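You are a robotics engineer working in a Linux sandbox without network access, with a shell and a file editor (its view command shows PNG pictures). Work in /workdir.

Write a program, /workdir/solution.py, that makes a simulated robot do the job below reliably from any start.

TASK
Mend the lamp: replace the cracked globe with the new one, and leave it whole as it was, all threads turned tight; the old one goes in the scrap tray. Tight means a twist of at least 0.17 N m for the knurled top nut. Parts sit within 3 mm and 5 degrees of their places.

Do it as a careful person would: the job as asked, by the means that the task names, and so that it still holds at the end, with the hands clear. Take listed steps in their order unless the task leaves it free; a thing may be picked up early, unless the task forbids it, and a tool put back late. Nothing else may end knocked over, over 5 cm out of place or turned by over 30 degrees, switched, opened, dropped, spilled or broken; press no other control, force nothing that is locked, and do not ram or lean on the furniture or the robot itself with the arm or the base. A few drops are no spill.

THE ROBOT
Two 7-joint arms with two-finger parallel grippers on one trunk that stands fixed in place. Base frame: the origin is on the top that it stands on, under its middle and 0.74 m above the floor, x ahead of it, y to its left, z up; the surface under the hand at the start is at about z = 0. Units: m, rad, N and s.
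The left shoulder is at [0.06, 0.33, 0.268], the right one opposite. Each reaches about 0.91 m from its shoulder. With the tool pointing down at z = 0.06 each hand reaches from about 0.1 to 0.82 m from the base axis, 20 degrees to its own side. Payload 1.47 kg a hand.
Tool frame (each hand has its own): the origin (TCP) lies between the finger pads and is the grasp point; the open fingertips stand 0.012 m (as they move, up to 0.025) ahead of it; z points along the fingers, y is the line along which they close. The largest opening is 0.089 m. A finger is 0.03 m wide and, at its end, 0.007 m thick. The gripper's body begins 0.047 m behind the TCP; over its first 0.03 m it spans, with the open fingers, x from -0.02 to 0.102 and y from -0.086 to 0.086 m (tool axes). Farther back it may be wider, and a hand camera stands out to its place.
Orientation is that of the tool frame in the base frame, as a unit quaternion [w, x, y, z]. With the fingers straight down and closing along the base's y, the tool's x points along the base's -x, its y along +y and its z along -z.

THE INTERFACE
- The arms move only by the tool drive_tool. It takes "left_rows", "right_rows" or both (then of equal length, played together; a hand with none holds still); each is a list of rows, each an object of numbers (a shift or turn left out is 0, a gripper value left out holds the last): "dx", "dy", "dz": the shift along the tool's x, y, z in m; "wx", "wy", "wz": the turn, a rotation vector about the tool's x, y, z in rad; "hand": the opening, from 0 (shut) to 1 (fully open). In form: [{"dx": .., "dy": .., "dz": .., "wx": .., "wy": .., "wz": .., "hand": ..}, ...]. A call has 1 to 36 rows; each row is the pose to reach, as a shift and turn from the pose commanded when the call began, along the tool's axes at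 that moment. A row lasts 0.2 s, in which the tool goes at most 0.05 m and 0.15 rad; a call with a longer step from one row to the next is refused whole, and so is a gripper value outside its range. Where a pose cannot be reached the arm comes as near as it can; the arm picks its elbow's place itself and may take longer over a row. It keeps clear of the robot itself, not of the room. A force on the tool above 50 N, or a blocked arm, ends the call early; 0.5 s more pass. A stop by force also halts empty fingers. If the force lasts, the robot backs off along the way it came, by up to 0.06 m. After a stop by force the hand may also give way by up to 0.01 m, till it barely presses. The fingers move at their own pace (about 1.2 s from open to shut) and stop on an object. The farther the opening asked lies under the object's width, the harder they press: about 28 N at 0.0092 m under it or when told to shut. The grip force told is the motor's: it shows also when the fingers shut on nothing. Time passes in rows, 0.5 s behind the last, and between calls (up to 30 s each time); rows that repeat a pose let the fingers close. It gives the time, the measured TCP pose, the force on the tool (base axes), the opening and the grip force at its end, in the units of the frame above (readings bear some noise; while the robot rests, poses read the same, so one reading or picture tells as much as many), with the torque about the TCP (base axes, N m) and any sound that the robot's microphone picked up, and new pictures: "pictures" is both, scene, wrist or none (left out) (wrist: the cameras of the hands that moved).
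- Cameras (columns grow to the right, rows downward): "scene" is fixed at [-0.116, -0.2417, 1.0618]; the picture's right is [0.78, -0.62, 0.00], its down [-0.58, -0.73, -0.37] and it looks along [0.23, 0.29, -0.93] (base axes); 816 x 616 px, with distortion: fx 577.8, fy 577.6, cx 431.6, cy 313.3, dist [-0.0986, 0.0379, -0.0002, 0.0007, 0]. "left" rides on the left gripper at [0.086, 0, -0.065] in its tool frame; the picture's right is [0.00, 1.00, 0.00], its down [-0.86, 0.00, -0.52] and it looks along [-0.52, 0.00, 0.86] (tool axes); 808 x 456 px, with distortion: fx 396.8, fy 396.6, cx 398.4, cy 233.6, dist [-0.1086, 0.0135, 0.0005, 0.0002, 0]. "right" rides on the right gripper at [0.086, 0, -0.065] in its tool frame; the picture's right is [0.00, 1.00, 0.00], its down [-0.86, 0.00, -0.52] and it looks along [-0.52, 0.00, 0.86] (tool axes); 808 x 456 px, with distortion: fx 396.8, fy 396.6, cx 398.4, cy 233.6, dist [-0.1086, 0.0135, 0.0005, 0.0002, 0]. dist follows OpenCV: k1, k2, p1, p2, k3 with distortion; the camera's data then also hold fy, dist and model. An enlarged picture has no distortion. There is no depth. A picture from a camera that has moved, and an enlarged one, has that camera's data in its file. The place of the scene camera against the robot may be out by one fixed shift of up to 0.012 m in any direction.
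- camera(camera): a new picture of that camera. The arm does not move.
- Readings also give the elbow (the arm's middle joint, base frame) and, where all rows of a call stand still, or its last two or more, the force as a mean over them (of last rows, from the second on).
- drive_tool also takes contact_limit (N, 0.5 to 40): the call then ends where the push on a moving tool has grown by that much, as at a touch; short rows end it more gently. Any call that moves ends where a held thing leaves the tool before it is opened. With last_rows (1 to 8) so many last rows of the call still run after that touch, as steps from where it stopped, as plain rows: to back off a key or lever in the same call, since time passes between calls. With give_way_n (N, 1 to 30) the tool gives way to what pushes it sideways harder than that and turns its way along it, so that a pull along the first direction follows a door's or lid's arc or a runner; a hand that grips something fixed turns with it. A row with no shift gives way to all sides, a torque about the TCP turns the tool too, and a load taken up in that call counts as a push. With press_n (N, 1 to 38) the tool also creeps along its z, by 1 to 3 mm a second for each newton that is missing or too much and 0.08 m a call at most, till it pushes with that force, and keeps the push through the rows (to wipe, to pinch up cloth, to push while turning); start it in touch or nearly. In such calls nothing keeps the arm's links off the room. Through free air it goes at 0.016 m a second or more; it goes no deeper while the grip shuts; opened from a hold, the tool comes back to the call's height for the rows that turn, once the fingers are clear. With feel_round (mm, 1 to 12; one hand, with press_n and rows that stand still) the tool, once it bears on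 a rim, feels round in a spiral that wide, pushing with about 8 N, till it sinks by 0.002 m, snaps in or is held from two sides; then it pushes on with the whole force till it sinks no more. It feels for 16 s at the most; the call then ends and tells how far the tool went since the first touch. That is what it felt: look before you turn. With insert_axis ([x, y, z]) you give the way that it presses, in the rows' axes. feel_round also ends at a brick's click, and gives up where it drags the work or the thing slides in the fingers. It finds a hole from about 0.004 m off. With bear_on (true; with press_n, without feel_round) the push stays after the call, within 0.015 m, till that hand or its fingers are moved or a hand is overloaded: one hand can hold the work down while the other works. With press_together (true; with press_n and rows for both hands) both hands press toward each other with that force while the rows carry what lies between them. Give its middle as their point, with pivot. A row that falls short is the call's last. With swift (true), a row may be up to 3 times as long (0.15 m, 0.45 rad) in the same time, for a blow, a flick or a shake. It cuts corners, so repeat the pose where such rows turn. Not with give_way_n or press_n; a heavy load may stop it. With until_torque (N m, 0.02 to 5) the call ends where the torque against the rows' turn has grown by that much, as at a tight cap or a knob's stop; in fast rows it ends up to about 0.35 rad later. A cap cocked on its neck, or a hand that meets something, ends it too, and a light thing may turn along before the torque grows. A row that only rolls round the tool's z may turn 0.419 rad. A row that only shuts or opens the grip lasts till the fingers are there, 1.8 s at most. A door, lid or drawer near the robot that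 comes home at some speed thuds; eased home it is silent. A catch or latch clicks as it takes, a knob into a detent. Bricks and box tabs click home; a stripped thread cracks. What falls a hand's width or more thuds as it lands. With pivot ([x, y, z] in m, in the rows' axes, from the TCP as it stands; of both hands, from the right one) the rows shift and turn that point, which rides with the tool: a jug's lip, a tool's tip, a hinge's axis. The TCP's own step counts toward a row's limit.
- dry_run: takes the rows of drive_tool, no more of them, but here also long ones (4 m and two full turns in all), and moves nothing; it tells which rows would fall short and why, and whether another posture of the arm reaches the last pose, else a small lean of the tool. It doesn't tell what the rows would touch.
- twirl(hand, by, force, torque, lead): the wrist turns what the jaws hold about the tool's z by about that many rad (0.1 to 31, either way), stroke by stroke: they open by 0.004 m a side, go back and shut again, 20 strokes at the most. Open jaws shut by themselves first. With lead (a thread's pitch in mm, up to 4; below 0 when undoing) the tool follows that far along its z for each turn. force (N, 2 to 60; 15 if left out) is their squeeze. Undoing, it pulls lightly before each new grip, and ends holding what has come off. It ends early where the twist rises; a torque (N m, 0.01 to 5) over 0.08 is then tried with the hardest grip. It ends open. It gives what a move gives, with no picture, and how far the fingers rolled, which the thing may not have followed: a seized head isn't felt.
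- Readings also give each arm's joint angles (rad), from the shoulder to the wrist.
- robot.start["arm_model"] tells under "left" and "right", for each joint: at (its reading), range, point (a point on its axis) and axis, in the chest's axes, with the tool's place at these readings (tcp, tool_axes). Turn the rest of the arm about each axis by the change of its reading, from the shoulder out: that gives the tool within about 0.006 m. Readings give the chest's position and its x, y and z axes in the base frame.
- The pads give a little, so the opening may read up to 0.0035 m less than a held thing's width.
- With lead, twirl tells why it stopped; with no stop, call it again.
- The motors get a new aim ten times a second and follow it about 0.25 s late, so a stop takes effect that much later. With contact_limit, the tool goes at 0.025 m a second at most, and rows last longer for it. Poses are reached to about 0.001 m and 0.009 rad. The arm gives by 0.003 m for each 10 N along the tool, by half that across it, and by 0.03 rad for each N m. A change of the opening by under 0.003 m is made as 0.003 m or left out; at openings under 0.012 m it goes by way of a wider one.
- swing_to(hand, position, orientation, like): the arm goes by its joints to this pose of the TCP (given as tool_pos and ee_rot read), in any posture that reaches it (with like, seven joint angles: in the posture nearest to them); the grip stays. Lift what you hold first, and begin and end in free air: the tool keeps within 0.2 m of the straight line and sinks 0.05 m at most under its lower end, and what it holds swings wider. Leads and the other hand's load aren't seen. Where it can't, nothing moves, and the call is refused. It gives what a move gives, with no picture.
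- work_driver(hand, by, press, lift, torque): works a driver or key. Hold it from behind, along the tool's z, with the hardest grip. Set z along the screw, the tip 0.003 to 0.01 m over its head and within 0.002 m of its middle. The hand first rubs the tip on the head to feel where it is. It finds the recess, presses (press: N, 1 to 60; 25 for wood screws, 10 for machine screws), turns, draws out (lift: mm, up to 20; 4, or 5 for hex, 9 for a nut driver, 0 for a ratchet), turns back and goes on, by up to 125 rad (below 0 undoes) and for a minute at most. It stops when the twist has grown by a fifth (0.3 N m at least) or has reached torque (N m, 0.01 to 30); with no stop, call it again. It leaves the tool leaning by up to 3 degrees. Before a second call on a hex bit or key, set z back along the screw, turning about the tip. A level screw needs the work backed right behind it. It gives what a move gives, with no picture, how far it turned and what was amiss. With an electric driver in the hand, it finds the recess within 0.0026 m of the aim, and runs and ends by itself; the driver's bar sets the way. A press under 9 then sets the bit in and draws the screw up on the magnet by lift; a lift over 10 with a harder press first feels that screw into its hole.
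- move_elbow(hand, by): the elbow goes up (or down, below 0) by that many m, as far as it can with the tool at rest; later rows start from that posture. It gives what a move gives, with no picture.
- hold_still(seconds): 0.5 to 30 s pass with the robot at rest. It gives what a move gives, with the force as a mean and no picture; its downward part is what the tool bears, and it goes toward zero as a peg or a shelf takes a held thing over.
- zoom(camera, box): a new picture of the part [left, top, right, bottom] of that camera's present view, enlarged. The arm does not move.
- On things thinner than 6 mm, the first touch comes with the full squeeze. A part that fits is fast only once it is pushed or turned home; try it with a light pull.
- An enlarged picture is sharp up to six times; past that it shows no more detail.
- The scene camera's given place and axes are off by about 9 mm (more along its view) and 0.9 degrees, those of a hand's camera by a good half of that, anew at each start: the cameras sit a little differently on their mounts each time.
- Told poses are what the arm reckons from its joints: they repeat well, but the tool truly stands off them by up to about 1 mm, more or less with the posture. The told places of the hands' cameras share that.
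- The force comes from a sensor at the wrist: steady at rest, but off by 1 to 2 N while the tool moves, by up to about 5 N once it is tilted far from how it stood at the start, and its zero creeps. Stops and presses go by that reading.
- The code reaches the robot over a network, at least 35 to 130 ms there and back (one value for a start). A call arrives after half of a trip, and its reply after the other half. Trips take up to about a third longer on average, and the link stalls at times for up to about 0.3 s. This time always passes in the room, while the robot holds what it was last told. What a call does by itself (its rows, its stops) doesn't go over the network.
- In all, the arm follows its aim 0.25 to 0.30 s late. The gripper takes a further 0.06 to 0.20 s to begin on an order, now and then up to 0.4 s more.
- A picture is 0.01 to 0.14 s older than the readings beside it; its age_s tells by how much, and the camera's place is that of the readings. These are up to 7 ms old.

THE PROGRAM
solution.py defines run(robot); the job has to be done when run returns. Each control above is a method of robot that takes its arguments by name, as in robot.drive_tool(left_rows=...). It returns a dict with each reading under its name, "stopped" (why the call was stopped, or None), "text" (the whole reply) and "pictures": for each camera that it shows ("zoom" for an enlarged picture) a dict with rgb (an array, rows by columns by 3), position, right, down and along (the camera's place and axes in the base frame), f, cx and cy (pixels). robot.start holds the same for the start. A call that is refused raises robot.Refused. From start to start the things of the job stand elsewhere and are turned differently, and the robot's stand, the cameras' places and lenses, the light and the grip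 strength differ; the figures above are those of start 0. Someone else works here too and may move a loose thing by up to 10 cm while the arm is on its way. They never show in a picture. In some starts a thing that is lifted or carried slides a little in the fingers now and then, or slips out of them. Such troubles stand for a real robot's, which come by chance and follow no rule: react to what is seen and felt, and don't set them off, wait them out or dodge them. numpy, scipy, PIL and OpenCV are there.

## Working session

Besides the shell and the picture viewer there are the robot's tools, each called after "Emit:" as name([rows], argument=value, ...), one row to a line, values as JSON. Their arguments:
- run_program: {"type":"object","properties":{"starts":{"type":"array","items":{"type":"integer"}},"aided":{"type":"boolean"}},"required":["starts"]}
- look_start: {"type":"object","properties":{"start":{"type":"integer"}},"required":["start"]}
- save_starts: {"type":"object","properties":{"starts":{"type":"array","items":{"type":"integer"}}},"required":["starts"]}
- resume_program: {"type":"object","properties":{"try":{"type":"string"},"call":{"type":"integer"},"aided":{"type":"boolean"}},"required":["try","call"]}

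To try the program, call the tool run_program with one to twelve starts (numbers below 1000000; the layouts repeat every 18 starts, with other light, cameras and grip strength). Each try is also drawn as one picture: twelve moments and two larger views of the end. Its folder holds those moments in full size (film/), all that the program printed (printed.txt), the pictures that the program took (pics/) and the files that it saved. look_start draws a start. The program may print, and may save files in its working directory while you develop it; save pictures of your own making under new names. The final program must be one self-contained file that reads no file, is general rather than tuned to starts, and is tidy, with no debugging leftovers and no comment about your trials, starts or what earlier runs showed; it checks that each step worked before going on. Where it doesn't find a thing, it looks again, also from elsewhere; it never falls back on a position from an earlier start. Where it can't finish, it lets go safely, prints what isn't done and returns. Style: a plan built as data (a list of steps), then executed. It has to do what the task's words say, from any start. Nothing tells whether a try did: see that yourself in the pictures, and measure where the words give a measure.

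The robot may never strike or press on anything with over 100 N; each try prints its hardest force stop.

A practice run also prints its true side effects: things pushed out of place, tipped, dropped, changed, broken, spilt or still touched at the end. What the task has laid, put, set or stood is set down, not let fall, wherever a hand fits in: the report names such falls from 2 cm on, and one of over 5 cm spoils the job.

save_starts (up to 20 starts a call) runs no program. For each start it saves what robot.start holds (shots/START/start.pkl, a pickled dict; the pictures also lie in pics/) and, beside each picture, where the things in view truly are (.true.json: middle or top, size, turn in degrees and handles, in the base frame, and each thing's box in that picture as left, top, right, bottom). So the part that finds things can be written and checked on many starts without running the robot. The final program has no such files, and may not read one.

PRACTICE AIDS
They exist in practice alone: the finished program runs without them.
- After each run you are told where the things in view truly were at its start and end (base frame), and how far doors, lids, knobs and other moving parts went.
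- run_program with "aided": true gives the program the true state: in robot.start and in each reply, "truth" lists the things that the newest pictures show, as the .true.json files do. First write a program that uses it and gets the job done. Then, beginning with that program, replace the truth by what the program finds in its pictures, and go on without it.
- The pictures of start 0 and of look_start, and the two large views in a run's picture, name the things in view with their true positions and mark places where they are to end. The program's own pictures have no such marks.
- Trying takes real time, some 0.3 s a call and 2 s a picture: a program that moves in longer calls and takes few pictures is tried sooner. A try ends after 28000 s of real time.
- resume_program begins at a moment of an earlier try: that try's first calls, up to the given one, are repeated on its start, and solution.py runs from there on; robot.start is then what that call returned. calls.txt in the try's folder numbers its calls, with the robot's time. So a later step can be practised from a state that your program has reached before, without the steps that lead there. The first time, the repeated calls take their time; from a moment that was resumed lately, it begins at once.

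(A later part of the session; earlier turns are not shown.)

```bash
cd /workdir && cat src/j_work.py
```

```text
PROBES = [(0, 0), (0, 0), *(0.0016 * CIRCLE[[0, 10, 7, 17, 13, 3]]), *(0.0032 * CIRCLE[[0, 10, 5, 15, 2, 12, 8, 18]])]
TIGHT, TIGHT_ENOUGH = 0.32, 0.23
STROKE = np.pi / 2  # a quarter turn: each new grip then centres the nut where the last one could not
STROKE_PRESS = 0.002  # bearing down this far keeps the loose lamp from sliding
NUT_CLEAR = 0.035  # the opening at which the fingers pass round the nut
LEAD = THREAD_PITCH / (2 * np.pi)
WHOLE_THREAD = (THREAD_START - PARTS['top nut'].seat) / LEAD
PINCH_PLAY, TIPS_TOGETHER = 0.016, 0.004
OVER_LAMP = 0.09
PART_WEIGHT_AT_MOST = 3.5
MIDDLE_THIRD = [269, 138, 539, 318]  # of a hand camera's picture
HEADINGS = np.arange(12) * np.pi / 6
SLANTS = np.array([-0.6, -0.3, 0.0, 0.3, 0.6, 0.97])  # from the first to the last, a held part makes a quarter turn
REST_POSES = [(0, 0), (np.pi, 0), *itertools.product(np.radians([45, 90, 130]), HEADINGS)]


def next_rest(axis):
    """For a part held with this axis (tool frame): the slant that lays it nearest to upright, and its tilt then."""
    for tilt in np.array([0, 1, -1, 2]) * np.pi / 2:
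        slant = wrapped(tilt - np.arctan2(-axis[0], -axis[2]))
        if SLANTS[0] - 0.15 < slant < SLANTS[-1] + 0.15:
            return np.clip(slant, SLANTS[0], SLANTS[-1]), tilt


def rest_fit(views, body):
    """Fits a body that rests on a floor; returns how well the views show it and agree on it, and the body."""
    body = fit(views, body, [0.01, 0.01, 0.002, 0.15, 0.15, 0.3], (), FIRST_FIT)[0].resting_on(body.bottom)
    bodies, _, found = zip(*(fit([view], body, ON_BENCH / 3, (), FIRST_FIT[4:8]) for view in views))
    middles = np.array([seen.middle for seen in bodies])
    return np.mean(found) - 80 * apart(middles, middles.mean(0)).mean(), body.moved(middles.mean(0) - body.middle)


def pinch_places(name, body, axes):
    """Where the TCP goes for hands with these axes to nip a part by their tips, with no corner of a finger too low."""
    across, along, tip = axes[..., 0], axes[..., 2], fingertip(PARTS[name].width)
    level = PARTS[name].grip - tip
    tips = body.foot + level * body.axis + 0.004 * (body.axis + along)
    lowest = body.bottom + (level if body.axis[2] > 0.98 else 0.002)
    excess = np.maximum(lowest + 0.015 * abs(across[:, 2:]) - tips[:, 2:], 0)
    slide = np.minimum(excess / np.maximum(abs(across[:, 2:]), 1e-3), 0.011) * np.sign(across[:, 2:])
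    return tips + slide * across + (excess - slide * across[:, 2:]) * UP - tip * along


class Job(Workshop):
    """The steps of the plan. Each can be begun again after a trouble, and goes on from how things stand."""

    def __init__(self, robot):
        super().__init__(robot)
        self.undone, self.push, self.last_arm = 0.0, 13.0, None
        self.spots, self.bad_spots = {}, []

    # ---- steps

    def survey(self):
        if not self.mounts:
            if 'lamp' not in self.things:
                self.hunt('lamp', self.views)
            for name in LAID_OUT[1:]:
                self.find(name, self.views)
            self.map_room()
            station = cheapest(self.lamp_station(arm, 'top nut') for arm in self.arms)
            self.travel(station)
            self.last_arm = station.arm
            self.sight(station.arm, 'lamp')
        if 'scene' not in self.mounts:
            self.set_scene_camera()
        for name in LAID_OUT[1:]:
            self.hunt(name, self.views)
            for body in self.matches(name, self.views, self.things[name].foot, 0.03, 0.3)[:1]:
                self.things[name] = body
        self.map_room()

    def carry(self, name, goal):
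        if name in self.astray and not self.fell_on_lamp(name) and self.retrieve(name, goal):
            return
        arm = self.carrier(name)
        if arm is None:
            station = self.station_to_take(name, goal)
            if station.cost > AWKWARD and name not in self.stack:
                self.astray[name] = self.things[name].foot
                raise Moved(f'the {name} stands where an upright hand cannot take it')
            arm = self.last_arm = station.arm
            self.take(station, name)
        if goal == 'bench':
            return self.set_aside([arm])
        station = self.goal_station(arm, name, goal)
        if station.cost > AWKWARD + self.goal_station(self.other(arm), name, goal).cost:
            self.set_aside([arm, self.other(arm)])
            raise Moved(f'the {name} is handed over')
        self.travel(station)
        if goal == 'tray':
            self.put_in_tray(arm)
        else:
            self.put_on_lamp(arm)

    def loosen(self):
        twists = self.wrench(-0.08, lambda twists: len(twists) > 7 and max(twists[-3:]) < 0.09)
        if max(twists[-3:]) > 0.09:
            self.push = min(self.push + 2, 20)
            raise Trouble('the top nut does not come loose')

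    def run_down(self):
        if 'top nut' not in self.stack:
            self.carry('top nut', 'lamp')
        arm = self.reach_nut(1)
        axes, stops = arm.aim[1], 0
        while self.undone > -4 and stops < 3:
            rolled = self.stroke(arm, STROKE, STROKE_PRESS, step=0.4 if self.undone > 3.5 else 0.1, until_torque=0.06)
            stops = stops + 1 if rolled < STROKE - 0.1 else 0
            if stops and self.undone < 1.5:
                break
            self.shift_grip(arm, rolled, axes)
        arm.set_jaws(PARTS['top nut'].opening)
        self.rise(arm)
        if self.undone > 7:
            self.take(self.station_to_take('top nut', 'lamp'), 'top nut')
            raise Trouble('the top nut runs stiff, so it is started anew')

    def tighten(self):
        twists = self.wrench(0.06, lambda twists: np.mean(twists[-2:]) > TIGHT or np.sum(np.array(twists) > 0.2) > 7)
        if np.mean(sorted(twists)[-3:]) < TIGHT_ENOUGH:
            self.push = min(self.push + 2, 20)
            raise Trouble('the top nut is not tight yet')

    def inspect(self):
        for arm in self.arms:
            self.rise(arm)
        view = self.sight(self.last_arm, 'lamp')
        if fit([view], self.things['lamp'], ON_BENCH)[2] < 0.4 or not self.shows_on_lamp(view, 'top nut'):
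            raise Trouble('the lamp does not look whole')

    # ---- choosing

    def carrier(self, name):
        return next((arm for arm in self.arms if arm.load == name), None)

    def reluctance(self, station):
        return station.cost + 10 * (station.arm.side not in self.mounts) + 12 * (station.arm is not self.last_arm)

    def hand_with(self, name):
        part = PARTS[name]
        return np.vstack([finger_balls(part.opening), body_balls(part_at(name, part.grip * UP, -UP))])

    def lamp_station(self, arm, name, way=-1, coming_from=None):
        part = PARTS[name]
        least = max(ROD_TIP + part.grip + 0.012, 0.28)
        highs = [TRAVEL_HEIGHT, (TRAVEL_HEIGHT + least) / 2, least]
        rolls = way * STROKE * np.array([2, 1]) if name == 'top nut' else [0.0]
        return self.station(arm, self.things['lamp'].foot, part.seat + part.grip, highs, 'lamp', rolls,
                            self.hand_with(name), coming_from, part.solid.radius * (name not in self.stack))

    def bench_station(self, arm, name, foot, target, coming_from=None):
        return self.station(arm, foot, foot[2] + PARTS[name].grip, [TRAVEL_HEIGHT, 0.26, 0.18], target, [0.0],
                            self.hand_with(name), coming_from)

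    def goal_station(self, arm, name, goal, coming_from=None):
        if goal == 'lamp':
            return self.lamp_station(arm, name, 1, coming_from)
        return self.bench_station(arm, name, self.things['tray'].foot + TRAY_FLOOR * UP, 'tray', coming_from)

    def station_to_take(self, name, goal):
        """Chooses the arm that takes a part, with an eye to where the part is to go."""
        stations = [self.lamp_station(arm, name) if name in self.stack
                    else self.bench_station(arm, name, self.things[name].foot, name) for arm in self.arms]
        onward = np.zeros(2) if goal == 'bench' else np.array(
            [self.goal_station(s.arm, name, goal, s.postures[0]).cost for s in stations])
        onward = np.minimum(onward, onward[::-1] + AWKWARD)
        return stations[np.argmin([self.reluctance(station) for station in stations] + onward)]

    def free_spot(self, name, arms, station_at):
        """A place of bare bench for a part, near the lamp, where the arms have good stations."""
        ground, radius = GRID[:, :, 0], PARTS[name].solid.radius
        taken = list(self.things.values()) + [part_at(*spot) for spot in self.spots.items()]
        clearance = [apart(ground, thing.foot) - thing.radius for thing in taken]
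        spare = np.min([self.room.bare] + clearance, 0) - radius
        distance = apart(ground, self.things['lamp'].foot)
        costs = strain(spare) + 20 * abs(distance - 0.19) + strain(self.room.trust, 0.08) + BLOCKED * (spare < 0.01)
        for spot in self.bad_spots:
            costs += 30 * (apart(ground, spot) < 0.05)
        for arm in arms:
            costs += 60 * np.maximum(abs(apart(ground, arm.chain.base) - 0.45) - 0.15, 0)
        best = BLOCKED, None
        for _ in range(12):
            cell = np.unravel_index(costs.argmin(), costs.shape)
            if costs[cell] + 4 < best[0]:
                cost = costs[cell] + sum(station_at(arm, ground[cell]).cost for arm in arms)
                best = min(best, (cost, ground[cell]), key=lambda choice: choice[0])
            costs[apart(ground, ground[cell]) < 0.06] += BLOCKED
        if best[1] is None:
            self.keep_views(arms[0].side, self.look_about(arms[0], [arms[0].aim[0]] * 3))
            self.map_room()
            raise Trouble(f'no room was seen for the {name}')
        return best[1]

    def set_scene_camera(self):
        """Corrects the scene camera by the lamp, whose place is now known."""
        view, lamp = self.look('scene'), self.things['lamp']
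        for seen in self.matches('lamp', [view], lamp.foot, 0.09, 0.3)[:1]:
            shift = view.pixels(seen.middle) - view.pixels(lamp.middle)
            self.mounts['scene'] = np.r_[0, 0, 0, shift[1] / view.f, -shift[0] / view.f, 0]
        self.keep_views('scene', [view])

    # ---- taking

    def take(self, station, name):
        arm, part, on_lamp = station.arm, PARTS[name], name in self.stack
        self.travel(station)
        home = 'lamp' if on_lamp else name
        self.sight(arm, home)
        arm.opening = part.opening
        arm.drive(self.things[home].foot + (on_lamp * part.seat + part.solid.height + 0.04) * UP)
        view = self.sight(arm, home)
        body = self.things[home]
        if on_lamp:
            body = self.nut_on_lamp() if name == 'top nut' else self.part_on_lamp(view, name)
        self.come_round(arm, name, body)
        if on_lamp and name == 'top nut':
            self.unscrew(arm)
        else:
            arm.shut_on(name)
            if on_lamp and not self.comes_free(arm, part.entry - part.seat + 0.005):
                raise Trouble(f'the {name} does not come off')
        position, axes = arm.pose
        aside = 0 if on_lamp else axes[:, 0] * (axes[:2, 0] @ (body.foot - position)[:2])
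        arm.hold(name, part_at(name, position + aside + part.grip * axes[:, 2], -axes[:, 2]))
        if on_lamp:
            self.restack(self.stack[:-1])
        else:
            del self.things[name]
        self.rise(arm)

    def fit_on_lamp(self, view, name, slack):
        """Fits a part at its place on the lamp; returns its body and the share of its lines that were found."""
        foot = self.things['lamp'].foot
        below = lamp_with([other for other in self.stack if other != name], foot)
        return fit([view], part_at(name, foot + PARTS[name].seat * UP), slack, [below], FIRST_FIT[3:])[::2]

    def shows_on_lamp(self, view, name):
        return self.fit_on_lamp(view, name, [0.002, 0.002, 0.003, 0.02, 0.02, 0])[1] > 0.4

    def part_on_lamp(self, view, name):
        body, found = self.fit_on_lamp(view, name, ON_BENCH / 10)
        return body if found > 0.4 else part_at(name, self.things['lamp'].foot + PARTS[name].seat * UP)

    def nut_on_lamp(self):
        height = min(PARTS['top nut'].seat + LEAD * max(self.undone, 0), THREAD_START)
        return part_at('top nut', self.things['lamp'].foot + height * UP)

    def come_round(self, arm, name, body):
        """Lowers the open fingers round a part."""
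        arm.opening, grasp = PARTS[name].opening, body.foot + PARTS[name].grip * UP
        if arm.aim[0][2] > grasp[2] + 0.04 or apart(arm.aim[0], grasp) > 0.002:
            arm.drive(grasp + 0.03 * UP)
        if arm.drive(grasp, step=0.005, contact_limit=5):
            raise Trouble(f'the fingers met something on their way round the {name}')

    def comes_free(self, arm, way=0.012):
        """Pulls lightly at the gripped part, and goes back if the lamp holds it or hangs from it."""
        height = arm.pose[0][2]
        held = arm.rise_to(height + way, step=way / 10, contact_limit=7 + max(arm.push, 0) / 3)
        if held or arm.push < -PART_WEIGHT_AT_MOST:
            arm.rise_to(height, step=0.002)
            return False
        return True

    # ---- the nut

    def reach_nut(self, way):
        """Brings open fingers round the nut on the lamp, to turn it that way; returns the arm."""
        station = min((self.lamp_station(arm, 'top nut', way) for arm in self.arms), key=self.reluctance)
        arm = self.last_arm = station.arm
        self.travel(station)
        self.sight(arm, 'lamp')
        arm.opening = PARTS['top nut'].opening
        arm.drive(self.nut_on_lamp().foot + 0.06 * UP)
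        self.sight(arm, 'lamp')
        self.come_round(arm, 'top nut', self.nut_on_lamp())
        return arm

    def face_flats(self, arm, way):
        """Feels the eight-sided nut's width at three rolls, and turns the fingers to where it is least."""
        widths = []
        for _ in range(3):
            arm.shut_on('top nut')
            widths.append(arm.width)
            arm.set_jaws(NUT_CLEAR)
            arm.roll(way * np.pi / 12)
        phase = np.angle(-np.dot(widths, np.exp(2j * np.pi * np.arange(3) / 3))) % (2 * np.pi) / 8
        arm.roll(way * (phase - np.pi / 4))

    def wrench(self, step, enough):
        """Turns the nut in small steps till the twists read are enough or the fingers ride up, and returns them.
        The hand bears straight down meanwhile, so that the loose lamp neither tips nor turns along."""
        way = np.sign(step)
        arm = self.reach_nut(way)
        self.face_flats(arm, way)
        force, torque, twists = arm.reading('ft_force'), arm.reading('ft_torque')[2], [0.0]
        arm.shut_on('top nut')
        width = arm.width
        for share in (0, 0.4, 0.8, 1, 1, 1):
            arm.bear(force + share * self.push * UP)
        while len(twists) < 30 and not enough(twists) and arm.width < width + 0.0007:
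            arm.bear(force + self.push * UP, step)
            self.undone, width = self.undone - step, min(width, arm.width)
< truncated lines 307-395 >
...ARTS[name].opening)
        self.rise(arm)

    def set_aside(self, arms):
        """Stands the first arm's part on the bench, where the arms reach it. Larger parts choose their places first."""
        arm = arms[0]
        for name in self.stack[1:] + [arm.load]:
            if name not in self.spots:
                self.spots[name] = self.free_spot(
                    name, arms, lambda arm, spot: self.bench_station(arm, name, spot, 'bench'))
        spot = self.spots.pop(arm.load)
        self.bad_spots.append(spot)
        self.travel(self.bench_station(arm, arm.load, spot, 'bench'))
        self.see_load(arm, self.look(arm.side, arm.holding))
        self.stand_on(arm, spot)
        self.bad_spots.pop()

    def put_in_tray(self, arm):
        view = self.look(arm.side, self.things['tray'])
        self.see_load(arm, view)
        self.sight(arm, 'tray', view)
        name = arm.load
        self.stand_on(arm, self.things['tray'].foot + TRAY_FLOOR * UP)
        view = self.look(arm.side, self.things[name])
        if fit([view], self.things[name], ON_BENCH)[2] < 0.3:
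            self.astray[name] = self.things[name].foot
            if not self.is_in_tray(self.locate(name)):
                raise Moved(f'the {name} is not in the tray')
            del self.astray[name]

    def is_in_tray(self, body):
        return self.things['tray'].beyond(body.middle) < -0.01

    def put_on_lamp(self, arm):
        name = arm.load
        part, top = PARTS[name], arm.aim[0][2]
        seat = THREAD_START if name == 'top nut' else part.seat
        hover = min(ROD_TIP + 0.02, top - part.grip)
        self.bring_load(arm, self.things['lamp'].foot + hover * UP - part.solid.radius * arm.aim[1][:, 0])
        view = self.look(arm.side, self.things['lamp'])
        self.see_load(arm, view)
        self.sight(arm, 'lamp', view)
        centre = self.things['lamp'].foot
        self.bring_load(arm, centre + hover * UP)
        for probe in PROBES:
            foot = centre + np.r_[probe, seat]
            if self.lower_load(arm, foot, part.entry) > part.leeway:
                arm.roll(0.0, pauses=8, press_n=6)
            if self.thread_takes(arm) if name == 'top nut' else arm.holding.foot[2] - seat < part.leeway:
                break
            arm.rise_to(arm.pose[0][2] + 0.005)
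            self.see_load(arm, self.look(arm.side, arm.holding))
        else:
            raise Trouble(f'the {name} does not go onto the lamp')
        arm.load = None
        self.restack(self.stack + [name])
        arm.set_jaws(part.opening)
        self.rise(arm)

    # ---- a part gone astray

    def fell_on_lamp(self, name):
        """Looks whether a part that was lost over the lamp is back at its place there."""
        if name in self.things or self.carrier(name) or apart(self.astray[name], self.things['lamp'].foot) > OVER_LAMP:
            return False
        station = min((self.lamp_station(arm, name) for arm in self.arms), key=self.reluctance)
        self.travel(station)
        view = self.look(station.arm.side, self.things['lamp'])
        if self.shows_on_lamp(view, name) or self.shows_on_lamp(self.sight(station.arm, 'lamp', view), name):
            self.restack(self.stack + [name])
            del self.astray[name]
        return name in self.stack

    def retrieve(self, name, goal):
        """Brings a part back to stand upright in good reach; tells whether it is at its goal already."""
        laid = False
        for _ in range(8):
            arm = self.carrier(name)
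            if arm is None:
                body = self.locate(name)
                if body.axis[2] > 0.98 and self.station_to_take(name, goal).cost < AWKWARD / 2:
                    self.things[name] = part_at(name, body.foot)
                    del self.astray[name]
                    return laid and goal == 'bench'
                station, self.things[name] = min(((self.station_to_pinch(name, end), end) for end in body.either_end()),
                                                 key=lambda choice: choice[0].cost)
                if station.cost > AWKWARD and goal == 'tray' and self.is_in_tray(body):
                    del self.astray[name]
                    return True
                if station.cost > AWKWARD:
                    self.drag(name)
                    continue
                arm = self.pinch(station, name)
            self.lay_down(arm)
            laid = True
        raise Trouble(f'the {name} does not come to stand upright')

    def locate(self, name):
        """Finds where a part lies and how; places that only look like it are passed over."""
        for _ in range(8):
            if name not in self.things:
                self.hunt(name, self.look_round(name))
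            place = self.things[name].middle * [1, 1, 0]
            views = self.mask_rivals(name, self.look_closely(place))
            for body in self.matches(name, views, place, 0.15)[:1] if views else ():
                self.things[name], floor = body, TRAY_FLOOR * (self.things['tray'].beyond(body.middle) < 0)
                if apart(body.middle, place) > 0.04:
                    break
                agreement, body = max((rest_fit(views, part_lying(name, np.r_[body.middle[:2], floor], *pose))
                                       for pose in REST_POSES), key=lambda result: result[0])
                if agreement > 0.4:
                    self.things[name], self.mirages = body.either_end()[0], []
                    self.room.trust_up_to(body)
                    return self.things[name]
            else:
                self.mirages.append(self.things.pop(name).middle)
        raise Trouble(f'the {name} was not found')

    def look_closely(self, place):
        """Enlarged views of a place from three sides."""
        backs, views = facing(HEADINGS, 0 * HEADINGS)[..., 0], []
        around = place + np.c_[0.02 * CIRCLE, np.full(len(CIRCLE), 0.01)]
        positions = place + SLANT_HEIGHT * UP + 0.127 * backs
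        eyes = positions + 0.065 * UP + 0.086 * backs
        penalties = np.array([100 * self.things['lamp'].hides(around, eye).mean() for eye in eyes])
        for _ in range(3):
            station = cheapest(self.slanted_station(arm, positions, HEADINGS, 0 * HEADINGS,
                                                    penalties + 40 * (arm.side not in self.mounts))
                               for arm in self.arms)
            arm = station.arm
            if station.cost > (90 if views else BLOCKED):
                break
            if arm.side not in self.mounts:
                self.travel(self.lamp_station(arm, 'top nut'))
                self.sight(arm, 'lamp')
            self.travel(station)
            reply = self.robot.zoom(camera=arm.side, box=MIDDLE_THIRD)
            views.append(self.look(arm.side, picture=reply['pictures']['zoom']))
            penalties += 100 * ramp(backs @ arm.aim[1][:, 0], -0.4, 1) ** 2
        return views

    def lean_down(self, station, beyond, force):
        """Goes to a slanted station and feels its way in; returns how far above its end the hand stops."""
        arm = station.arm
        (position,), (axes,) = arm.chain.pose(station.postures[-1:])
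        before = position - RUN_IN * axes[:, 2]
        self.travel(station)
        arm.drive(np.r_[before[:2], SLANT_HEIGHT], axes)
        arm.drive(before)
        arm.drive(position + beyond * axes[:, 2], step=0.003, contact_limit=force)
        return arm.pose[0][2] - position[2]

    def station_to_pinch(self, name, body):
        """The slant liked best is the one from which the part can be laid down nearest to upright."""
        turns = np.linspace(0, 2 * np.pi, 24 if abs(body.axis[2]) > 0.98 else 2, endpoint=False)
        headings, slants = combinations(np.arctan2(body.axis[1], body.axis[0]) + turns, SLANTS)
        axes = facing(headings, slants)
        penalties = [20 * abs(next_rest(axis)[1]) for axis in body.axis @ axes] + 8 * abs(slants)
        positions, fingers = pinch_places(name, body, axes), finger_balls(PARTS[name].width + PINCH_PLAY)
        return cheapest(self.slanted_station(arm, positions, headings, slants, penalties, name, fingers)
                        for arm in self.arms)

    def pinch(self, station, name):
        arm = self.last_arm = station.arm
        arm.opening = PARTS[name].width + PINCH_PLAY
        if self.lean_down(station, 0.0, 5) > 0.003:
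            arm.shunned.append(station.postures[-1])
            raise Trouble(f'the fingers met something on their way round the {name}')
        arm.shut_on(name)
        (position, axes), body = arm.pose, self.things.pop(name)
        arm.hold(name, body.moved(axes[:, 1] * (axes[:, 1] @ (position - body.middle))))
        self.rise(arm)
        return arm

    def station_to_drag(self, name):
        headings, slants = combinations(HEADINGS, SLANTS)
        across, _, along = facing(headings, slants).transpose(2, 0, 1)
        points = np.vstack([points for _, points in self.things[name].patches()])
        top = points[points[:, 2] > points[:, 2].max() - 0.002].mean(0)
        positions = top + across * np.clip(0.05 * across[:, 2:], -0.012, 0.012) - fingertip(TIPS_TOGETHER) * along
        fingers = finger_balls(TIPS_TOGETHER)
        return cheapest(self.slanted_station(arm, positions, headings, slants, 8 * abs(slants), name, fingers)
                        for arm in self.arms)

    def way_out(self, station, name):
        """The shift that takes a part farthest from all things, and that the hand can follow."""
        arm, ways = station.arm, np.c_[0.05 * CIRCLE, np.zeros(len(CIRCLE))]
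        path = self.things[name].middle + np.multiply.outer([0.3, 0.6, 1], ways)
        gaps = [thing.gaps(path) for other, thing in self.things.items() if other != name] + [*self.room.gaps(path)] \
            + [apart(path, base) - 0.07 for base in (arm.chain.base, self.other(arm).chain.base, MAST[0, :3])]
        postures = np.tile(station.postures[-1], (len(ways), 1))
        planner = self.planner(arm, extra=finger_balls(TIPS_TOGETHER))
        costs = planner.glide(postures, arm.chain.pose(postures)[0] + ways, target=name)[0]
        return ways[np.argmin(costs - 2000 * np.min(gaps, 0).mean(0))]

    def drag(self, name):
        """Draws a part that is hemmed in toward open ground, with the fingertips pressed lightly on its top."""
        station = self.station_to_drag(name)
        arm, way = station.arm, self.way_out(station, name)
        arm.opening = TIPS_TOGETHER
        if self.lean_down(station, 0.03, 2.5) > 0.012:
            raise Trouble(f'the fingers met something on their way to the {name}')
        arm.drive(arm.aim[0] + way, step=0.004, press_n=3)
        arm.aim, self.things[name] = arm.pose, self.things[name].moved(way)
        self.rise(arm)

    def station_to_lay(self, arm, spot):
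        """Laid on its side, a part is to point where the hand has room to lean when it takes it again."""
        slant, tilt = next_rest(arm.held.axis)
        slants, onward = np.full(len(HEADINGS), slant), 0
        axes = facing(HEADINGS, slants)
        bottom = part_at(arm.load, axes[0] @ arm.held.foot, axes[0] @ arm.held.axis).bottom
        positions = spot - axes @ arm.held.middle * [1, 1, 0] - bottom * UP
        if tilt:
            next_headings, next_slants = HEADINGS + np.pi * (tilt > 0), np.full(len(HEADINGS), SLANTS[0])
            onward = self.planner(arm).slanted_stations(positions, next_headings, next_slants, 'bench', 0.0)[0]
        return self.slanted_station(arm, positions, HEADINGS, slants, np.minimum(onward, 100), 'bench')

    def lay_down(self, arm):
        name = arm.load
        spot = self.free_spot(name, [arm], self.station_to_lay)
        self.bad_spots.append(spot)
        if self.lean_down(self.station_to_lay(arm, spot), 0.003, 3) > 0.016:
            raise Trouble(f'the {name} does not come to lie where it should')
        self.things[name], self.astray[name], arm.load = arm.holding, spot, None
        arm.set_jaws(PARTS[name].width + PINCH_PLAY)
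        self.rise(arm)

    # ---- after a trouble

    def recover(self):
        """Opens and lifts the hands. A part that has left the fingers is taken to lie under them."""
        self.spots.clear()
        for arm in self.arms:
            name = arm.gripped
            if arm.has_lost and (name != 'top nut' or self.undone > WHOLE_THREAD - 2):
                arm.load, self.astray[name] = None, arm.pose[0] * [1, 1, 0]
                self.restack([other for other in self.stack if other != name])
                self.things[name] = part_at(name, self.astray[name])
                if apart(self.astray[name], self.things['lamp'].foot) <= OVER_LAMP:
                    del self.things[name]
            with suppress(Trouble):
                if not arm.load and arm.opening == 0:
                    arm.set_jaws(max(PARTS[name].opening, min(arm.width + 0.01, FULL_OPENING)))
                self.rise(arm)

    def let_go(self):
        """Sets down what the hands still hold: on a free place, or else where they are."""
        for arm in self.arms:
            if arm.load:
                attempt(self, 'let go', *((Job.lay_down, arm) if arm.load in self.astray else (Job.set_aside, [arm])))
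            if arm.load:
                with suppress(Trouble):
                    arm.rise_to(0.02, step=0.01, contact_limit=4)
                    arm.load = None
                    arm.set_jaws(FULL_OPENING)
                    self.rise(arm)


PLAN = [
    ('find the lamp, the scrap tray and the new globe', Job.survey),
    ('loosen the top nut', Job.loosen),
    ('unscrew the top nut and set it aside', Job.carry, 'top nut', 'bench'),
    ('set the cowl aside', Job.carry, 'cowl', 'bench'),
    ('set the shade aside', Job.carry, 'shade', 'bench'),
    ('put the cracked globe in the scrap tray', Job.carry, 'cracked globe', 'tray'),
    ('fit the new globe', Job.carry, 'new globe', 'lamp'),
    ('put the shade back', Job.carry, 'shade', 'lamp'),
    ('put the cowl back', Job.carry, 'cowl', 'lamp'),
    ('start the top nut on its thread', Job.carry, 'top nut', 'lamp'),
    ('run the top nut down', Job.run_down),
    ('turn the top nut tight', Job.tighten),
    ('take the hands clear and look the lamp over', Job.inspect),
]


def attempt(job, title, step, *arguments):
    """Does a step, beginning it anew after each trouble; tells whether it got done."""
    for _ in range(16):
        try:
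            step(job, *arguments)
            return True
        except (Trouble, ValueError, cv2.error) as trouble:
            print(f'{title}: {trouble}')
            job.recover()
    return False


def run(robot):
    job = Job(robot)
    for number, entry in enumerate(PLAN):
        if not attempt(job, *entry):
            job.let_go()
            print('Not done:', '; '.join(title for title, *_ in PLAN[number:]))
            return
    print('The lamp is mended.')
```

```bash
cd /workdir && sed -n 300,400p src/j_work.py
```

```text
        arm.shut_on('top nut')
        width = arm.width
        for share in (0, 0.4, 0.8, 1, 1, 1):
            arm.bear(force + share * self.push * UP)
        while len(twists) < 30 and not enough(twists) and arm.width < width + 0.0007:
            arm.bear(force + self.push * UP, step)
            self.undone, width = self.undone - step, min(width, arm.width)
            twists.append(way * (arm.reading('ft_torque')[2] - torque))
        for share in (0.3, 0, 0):
            arm.bear(force + share * self.push * UP)
        arm.set_jaws(PARTS['top nut'].opening)
        arm.aim = arm.pose
        self.rise(arm)
        return twists

    def stroke(self, arm, angle, press, **options):
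        """Grips the nut and turns it along its thread; returns how far the hand rolled."""
        arm.shut_on('top nut')
        axes = arm.pose[1]
        arm.roll(angle, LEAD * angle + press, **options)
        rolled = roll_between(axes, arm.pose[1])
        self.undone -= rolled
        return rolled

    def shift_grip(self, arm, rolled, axes):
        """Lets the nut go after a stroke, and rolls the hand back to these axes."""
        grasp = self.nut_on_lamp().foot + PARTS['top nut'].grip * UP
        arm.set_jaws(NUT_CLEAR)
        arm.roll(-rolled, arm.aim[0][2] - grasp[2])
        arm.settle(grasp, axes)

    def unscrew(self, arm):
        """Turns the loosened nut till it is off its thread, and ends holding it."""
        axes = arm.aim[1]
        if self.undone >= WHOLE_THREAD:
            arm.shut_on('top nut')
            if self.comes_free(arm):
                return
        while self.undone < WHOLE_THREAD + 9:
            near_end = self.undone > WHOLE_THREAD - STROKE - 1
            manner = dict(press=-0.0005, until_torque=0.1) if near_end else dict(press=STROKE_PRESS)
            rolled = self.stroke(arm, -STROKE, **manner)
            if near_end and self.comes_free(arm):
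                self.undone = WHOLE_THREAD
                return
            self.shift_grip(arm, rolled, axes)
            if rolled > -STROKE / 2:
                raise Trouble('the top nut does not turn')
        self.undone = WHOLE_THREAD
        raise Trouble('the top nut does not come off')

    def thread_takes(self, arm):
        """Turns the nut, which bears on the rod, and feels whether the thread then holds it."""
        axes = arm.aim[1]
        arm.roll(STROKE, pauses=2, step=0.3, press_n=4, until_torque=0.08)
        if self.comes_free(arm):
            arm.drive(arm.aim[0], axes)
            return False
        self.undone = WHOLE_THREAD - STROKE
        return True

    # ---- putting

    def see_load(self, arm, view):
        """Measures how the part sits in the fingers."""
        thought, axes = arm.holding, arm.pose[1]
        body, _, found = fit([view], thought, [0.0005, 0.0015, 0.001, 0, 0, 0], (), FIRST_FIT[3:], axes=axes)
        slid, _, slid_found = fit([view], thought, [0.004, 0.0015, 0.006, 0.005, 0.06, 0], (), FIRST_FIT, axes=axes)
        change = max(np.linalg.norm(slid.foot - thought.foot) / 0.0018, np.linalg.norm(slid.axis - thought.axis) / 0.03)
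        if change > 1 and slid_found > found + 0.15:
            body, found = slid, slid_found
        if found > 0.35:
            arm.hold(arm.load, body)

    def bring_load(self, arm, foot, **options):
        """Moves the hand so that the held part stands upright with its foot there."""
        axes = arm.aim[1]
        lean = np.cross(axes @ arm.held.axis, UP)
        axes = turned(lean) @ axes if np.linalg.norm(lean) > 0.02 else axes
        return arm.drive(foot + arm.held.height / 2 * UP - axes @ arm.held.middle, axes, **options)

    def lower_load(self, arm, foot, entry):
        """Lowers the held part till it touches; returns how far it then stands above the foot given."""
        if not self.bring_load(arm, np.r_[foot[:2], entry + 0.005], step=0.005, contact_limit=5):
            if not self.bring_load(arm, foot - 0.01 * UP, step=0.002, contact_limit=3.5):
                return -np.inf
        return arm.holding.foot[2] - foot[2]

    def stand_on(self, arm, foot):
        """Sets the held part down on a level place, feeling its way from above anything that could stand there."""
        name = arm.load
        self.bring_load(arm, foot + 0.09 * UP)
        if not -0.008 < self.lower_load(arm, foot, foot[2]) < 0.012:
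            raise Trouble(f'the {name} does not come to stand where it should')
        self.things[name], arm.load = part_at(name, np.r_[arm.holding.foot[:2], foot[2]]), None
        arm.set_jaws(PARTS[name].opening)
        self.rise(arm)

    def set_aside(self, arms):
        """Stands the first arm's part on the bench, where the arms reach it. Larger parts choose their places first."""
        arm = arms[0]
```

```bash
cd /workdir && cat src/i_job.py
```

```text
# ---------------------------------------------------------------- the job

Station = namedtuple('Station', 'arm cost postures')
FIRST_FIT = (30, 20, 12, 8, 5, 2.5, 2, 1.5, 1.5)
ON_BENCH = np.array([0.01, 0.01, 0, 0, 0, 0])
LAID_OUT = ('lamp', 'tray', 'new globe')


class Moved(Trouble):
    """A thing is not where it was thought to be, so the step is planned anew."""


def cheapest(stations):
    return min(stations, key=lambda station: station.cost)


class Workshop:
    """Knows where things are, looks at them, and brings a hand over them."""

    def __init__(self, robot):
        self.robot, self.readings = robot, dict(robot.start)
        self.arms = [Arm(robot, self.readings, side) for side in ('left', 'right')]
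        self.first_places = [place for arm in self.arms for place in (arm.chain.base, arm.pose[0])]
        self.first_bulk = np.vstack([arm.bulk()[0][:, :3] for arm in self.arms])
        self.stack, self.things, self.mounts = ['cracked globe', 'shade', 'cowl', 'top nut'], {}, {}
        self.cameras = list(robot.start['pictures'])
        self.views = [self.look(camera, picture=robot.start['pictures'][camera]) for camera in self.cameras]
        self.room, self.astray, self.mirages = None, {}, []

    def other(self, arm):
        return self.arms[arm is self.arms[0]]

    def restack(self, stack):
        self.stack, self.things['lamp'] = stack, lamp_with(stack, self.things['lamp'].foot)

    # ---- looking

    def look(self, camera, focus=None, picture=None):
        view = View(picture or self.robot.camera(camera=camera)['pictures'][camera], self.mounts.get(camera))
        within = np.inf if focus is None else view.depth(focus.middle)
        view.cover_balls(MAST[:, :3], MAST[:, 3], within)
        for arm in self.arms:
            bulk, link = arm.bulk()
            if arm.side == camera:
                view.cover_fingers(*arm.pose, arm.width, 0.002 if camera in self.mounts else 0.012)
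                bulk = bulk[link < 5]
            view.cover_balls(bulk[:, :3], bulk[:, 3] + 0.004, within)
        return view

    def keep_views(self, camera, views):
        """Adds to the views that the room is mapped from, and corrects all by what is known of the cameras."""
        self.cameras, self.views = self.cameras + [camera] * len(views), self.views + views
        for camera, view in zip(self.cameras, self.views):
            view.remount(self.mounts.get(camera))

    def map_room(self):
        self.room = Room(self.views, self.things.values(), self.first_places, self.first_bulk)

    def rivals(self, name):
        """The things that take up places where that one cannot be; a part gone astray may lie in the tray."""
        spared = (name, 'tray') if name in self.astray else (name,)
        return [thing for other, thing in self.things.items() if other not in spared]

    def matches(self, name, views, centre, reach, least=0.2):
        """Places where the views show that thing, best first."""
        centre = centre * [1, 1, 0]
        if name == 'tray':
            bodies = [Tray(centre, yaw) for yaw in np.linspace(0, np.pi, 4 if reach > 0.3 else 10, endpoint=False)]
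        else:
            bodies = [lamp_with(self.stack, centre) if name == 'lamp' else part_at(name, centre)]
        if name in self.astray:
            bodies += [part_lying(name, centre, np.pi / 2, heading) for heading in np.arange(4) * np.pi / 4]
        taken = [thing for thing in self.rivals(name) if thing.radius >= TANK.radius]
        return [body for score, body in search(views, bodies, reach) if score > least
                and all(apart(body.middle, other.foot) > 0.6 * other.radius + 0.7 * body.radius for other in taken)
                and all(apart(body.middle, mirage) > 0.035 for mirage in self.mirages)]

    def find(self, name, views):
        """Searches the whole bench for a thing, a lost part first where it was lost; tells whether the views show it.
        The room was mapped while the lamp was whole, so a part that seems to lie in clutter is only a picture."""
        for centre, reach in [(self.astray.get(name), 0.2)] * (name in self.astray) + [(np.array([0.3, 0, 0]), 0.75)]:
            for body in self.matches(name, views, centre, reach, 0.3):
                if name not in self.astray or self.room.may_lie(body.middle):
                    self.things[name] = body
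                    return True
        return False

    def mask_rivals(self, name, views):
        for view, thing in itertools.product(views, self.rivals(name)):
            view.cover_body(thing)
        return views

    def look_round(self, name, arm=None):
        """New views from all cameras, and all round that arm's hand, with the other things masked."""
        views = [self.look(camera) for camera in ('scene', 'left', 'right')]
        return self.mask_rivals(name, views + (self.look_about(arm, [arm.aim[0]] * 2) if arm else []))

    def look_about(self, arm, places, target=None):
        """Takes the hand to these places in turn, each time rolled to face a new way; returns its views from there."""
        planner, rolls, facings, views = self.planner(arm, alone=False), np.arange(-7, 8) * 0.35, [0.0], []
        for place in places:
            costs = [planner.glide(arm.posture[None], place, roll * UP, target)[0][0] for roll in rolls]
            novelty = np.arccos(np.cos(np.subtract.outer(facings[-1] + rolls, facings))).min(1)
            roll = rolls[np.argmin(costs - 8 * novelty)]
            facings.append(facings[-1] + roll)
            arm.drive(place, arm.aim[1] @ turned(roll * UP))
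            views.append(self.look(arm.side, self.things.get(target)))
        return views

    def hunt(self, name, views):
        """Searches for a thing in the views given, then from one lookout after another."""
        if self.find(name, views):
            return
        if self.room is None:
            self.map_room()
        hubs = [self.things[key].foot for key in dict.fromkeys((name, 'lamp')) if key in self.things]
        hubs = [self.astray.get(name)] * (name in self.astray) + hubs + [np.mean(self.first_places, 0)]
        for place in hubs + [hubs[0] + np.r_[0.22 * way, 0] for way in CIRCLE[::4]]:
            station = cheapest(self.station(arm, place, 0.44, [0.45], None) for arm in self.arms)
            if station.cost < 40 and not self.planner(station.arm).ventures(station.postures[None])[0]:
                self.travel(station)
                if self.find(name, self.look_round(name, station.arm)):
                    return
        self.mirages = []
        raise Trouble(f'the {name} is nowhere to be seen')

    def sight(self, arm, name, view=None):
        """Finds a thing under the hand exactly, looking again while it shifts; says so if it has moved far."""
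        first = self.things[name]
        for _ in range(5):
            thought = self.things[name]
            view = view or self.look(arm.side, thought)
            seen = self.make_out(arm, name, view)
            if seen is None:
                self.rise(arm)
                if name in PARTS:
                    self.astray[name] = thought.foot
                else:
                    self.hunt(name, self.look_round(name))
                raise Moved(f'the {name} was not under the hand')
            self.things[name] = seen
            if arm.side not in self.mounts and name != 'tray' and apart(seen.foot, first.foot) < 0.06:
                self.calibrate(arm, name, view)
                raise Moved(f'the {arm.side} camera is set')
            if apart(seen.foot, first.foot) > 0.025:
                raise Moved(f'the {name} stands elsewhere')
            if apart(seen.foot, thought.foot) < (0.012 if name == 'tray' else 0.004):
                return view
            view = None
        raise Moved(f'the {name} does not stand still')

    def make_out(self, arm, name, view):
        thought, hiding = self.things[name], [arm.holding] if arm.load else []
        if name == 'tray' or arm.side not in self.mounts:
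            for body in hiding:
                view.cover_body(body)
            return next(iter(self.matches(name, [view], thought.foot, 0.15)), None)
        body, _, found = fit([view], thought, ON_BENCH, hiding, FIRST_FIT[2:])
        if found > 0.5:
            return body
        fits = [fit([view], match, ON_BENCH, hiding, FIRST_FIT[1:])
                for match in self.matches(name, [view], thought.foot, 0.15)[:3]]
        body, _, found = max(fits + [(body, None, found)], key=lambda result: result[2])
        return body if found > 0.3 else None

    def calibrate(self, arm, name, first_view):
        """Finds how the hand's camera is mounted, from looks at one thing with the hand rolled to and fro."""
        thing, top = self.things[name], arm.aim[0]
        low = np.r_[thing.foot[:2], max(thing.foot[2] + thing.height + 0.05, top[2] - 0.17)]
        views = [first_view] + self.look_about(arm, (low, top), name)
        thing, mount, found = fit(views, thing, 2 * ON_BENCH, (), FIRST_FIT, np.zeros(6))
        if found < 0.3:
            raise Trouble(f'the {name} does not show clearly')
        self.things[name], self.mounts[arm.side] = thing, mount
        self.keep_views(arm.side, views)
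        self.map_room()

    # ---- getting there

    def planner(self, arm, alone=True, extra=None):
        """A planner for the arm; alone, it reckons that the other arm will make way."""
        (bulk, link), base = self.other(arm).bulk(), self.other(arm).chain.base
        fixed = np.vstack([bulk[link < 2], balls(base + 0.3 * UP, base + 0.42 * UP, 0.06)]) if alone else bulk
        return Planner(arm.chain, arm.extra_balls() if extra is None else extra, self.room, self.things,
                       fixed, bulk[link >= 2], arm.shunned)

    def station(self, arm, place, low, highs, target, rolls=(0.0,), extra=None, coming_from=None, aside=0.0):
        """The best way for an arm to work over a place; the first of the heights and rolls are the ones liked best."""
        planner, best = self.planner(arm, extra=extra), Station(arm, np.inf, None)
        posture = arm.posture if coming_from is None else coming_from
        for roll, high in itertools.product(rolls, highs):
            makeshift = 12 * abs(roll - rolls[0]) + 60 * (highs[0] - high)
            if makeshift < best.cost - 8:
                costs, postures = planner.stations(place, low, high, target, roll, aside)
                costs += makeshift + duration(posture, postures[:, 0]) + planner.hindrance(posture, postures[:, 0])
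                if costs.min() < best.cost:
                    best = Station(arm, costs.min(), postures[costs.argmin()])
        return best

    def slanted_station(self, arm, positions, headings, slants, penalties, target=None, extra=None):
        """The best way for an arm to come to any one of these poses."""
        planner, best = self.planner(arm, extra=extra), Station(arm, np.inf, None)
        for swivel in (0.0, -0.8, 0.8):
            costs, postures = planner.slanted_stations(positions, headings, slants, target, swivel)
            costs += penalties + duration(arm.posture, postures[:, 0])
            if costs.min() < best.cost:
                best = Station(arm, costs.min(), postures[costs.argmin()])
        return best

    def travel(self, station):
        """Brings the arm to the top of a station, the other arm making way if it has to."""
        arm, goal = station.arm, station.postures[0]
        if station.cost >= BLOCKED:
            raise Trouble('the place is out of reach')
        cost, route = self.planner(arm).route(arm.posture, goal)
        try:
            if cost >= BLOCKED:
                raise Trouble('no clear way was found')
            needed = np.vstack([np.linspace(a, b, 8) for a, b in zip(route, route[1:])] + [station.postures])
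            centres, radii, _ = arm.chain.bulk(needed, arm.extra_balls())
            self.make_way(self.other(arm), centres.reshape(-1, 3), np.tile(radii, len(needed)))
            for posture in route[1:]:
                arm.swing(posture)
        except Slipped:
            raise
        except Trouble:
            arm.shunned.append(goal)
            raise

    def make_way(self, arm, needed, needed_radii):
        def gap(postures, others=needed, other_radii=needed_radii, first_link=2):
            centres, radii, link = arm.chain.bulk(postures, arm.extra_balls())
            far = link >= first_link
            return np.array([ball_gap(row[far], radii[far], others, other_radii) for row in centres])

        present = gap(arm.posture[None])[0]
        if present > ELBOW_ROOM:
            return
        planner, chain = self.planner(arm, alone=False), arm.chain
        bearing, reach, height = combinations(np.arange(-2.6, 2.7, 0.2), (0.28, 0.42), (0.4, 0.55))
        postures = chain.upright(chain.base + np.c_[reach * np.cos(bearing), reach * np.sin(bearing), height])
        postures[:, 6] = np.clip(arm.posture[6], -2.3, 2.3)
        gaps = gap(postures)
        costs = planner.crowding(postures) + duration(arm.posture, postures)
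        costs += 2 * strain(gaps, 0.25) + 40 * ramp(gaps, *GUARD) + BLOCKED * (gaps < 0.01)
        over_things = np.array([np.r_[thing.foot[:2], z] for thing in self.things.values() for z in (0.42, 0.56)])
        costs += 15 * ramp(gap(postures, over_things, 0.1, 4), 0.1, 0)
        for k in np.argsort(costs)[:5]:
            if 0.01 < present > gaps[k] - 0.01:
                return
            if costs[k] < BLOCKED and self.go_round(arm, postures[k]):
                return
        self.go_round(self.other(arm), self.other(arm).chain.at)
        raise Trouble(f'the {arm.side} arm could not make way')

    def go_round(self, arm, goal):
        """Takes an arm to a posture, past the other one as it stands; tells whether there was a way."""
        cost, route = self.planner(arm, alone=False).route(arm.posture, goal)
        for posture in route[1:] if cost < BLOCKED else ():
            arm.swing(posture)
        return cost < BLOCKED

    def rise(self, arm):
        """Takes the hand straight up toward the height for travel, as far as it goes with ease.
        A slanted hand first goes back the way it came, and is righted."""
        (place, axes), planner = arm.aim, self.planner(arm, alone=False)
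        if axes[2, 2] > -0.98:
            if place[2] < 0.1:
                arm.drive(place - RUN_IN * axes[:, 2], step=0.02)
            arm.rise_to(SLANT_HEIGHT)
            arm.drive(arm.aim[0], facing([np.arctan2(-axes[0, 1], axes[1, 1])], [0])[0])
        place = arm.aim[0]
        heights = np.arange(TRAVEL_HEIGHT, place[2] - 0.005, -0.01)
        if len(heights) > 1:
            places = place + np.outer(heights - place[2], UP)
            postures = planner.glide(np.tile(arm.posture, (len(heights), 1)), places)[1][:, -1]
            heights = arm.chain.pose(postures)[0][:, 2]
            arm.rise_to(heights[np.argmin(planner.crowding(postures) + planner.awkwardness(postures) - 200 * heights)])
```

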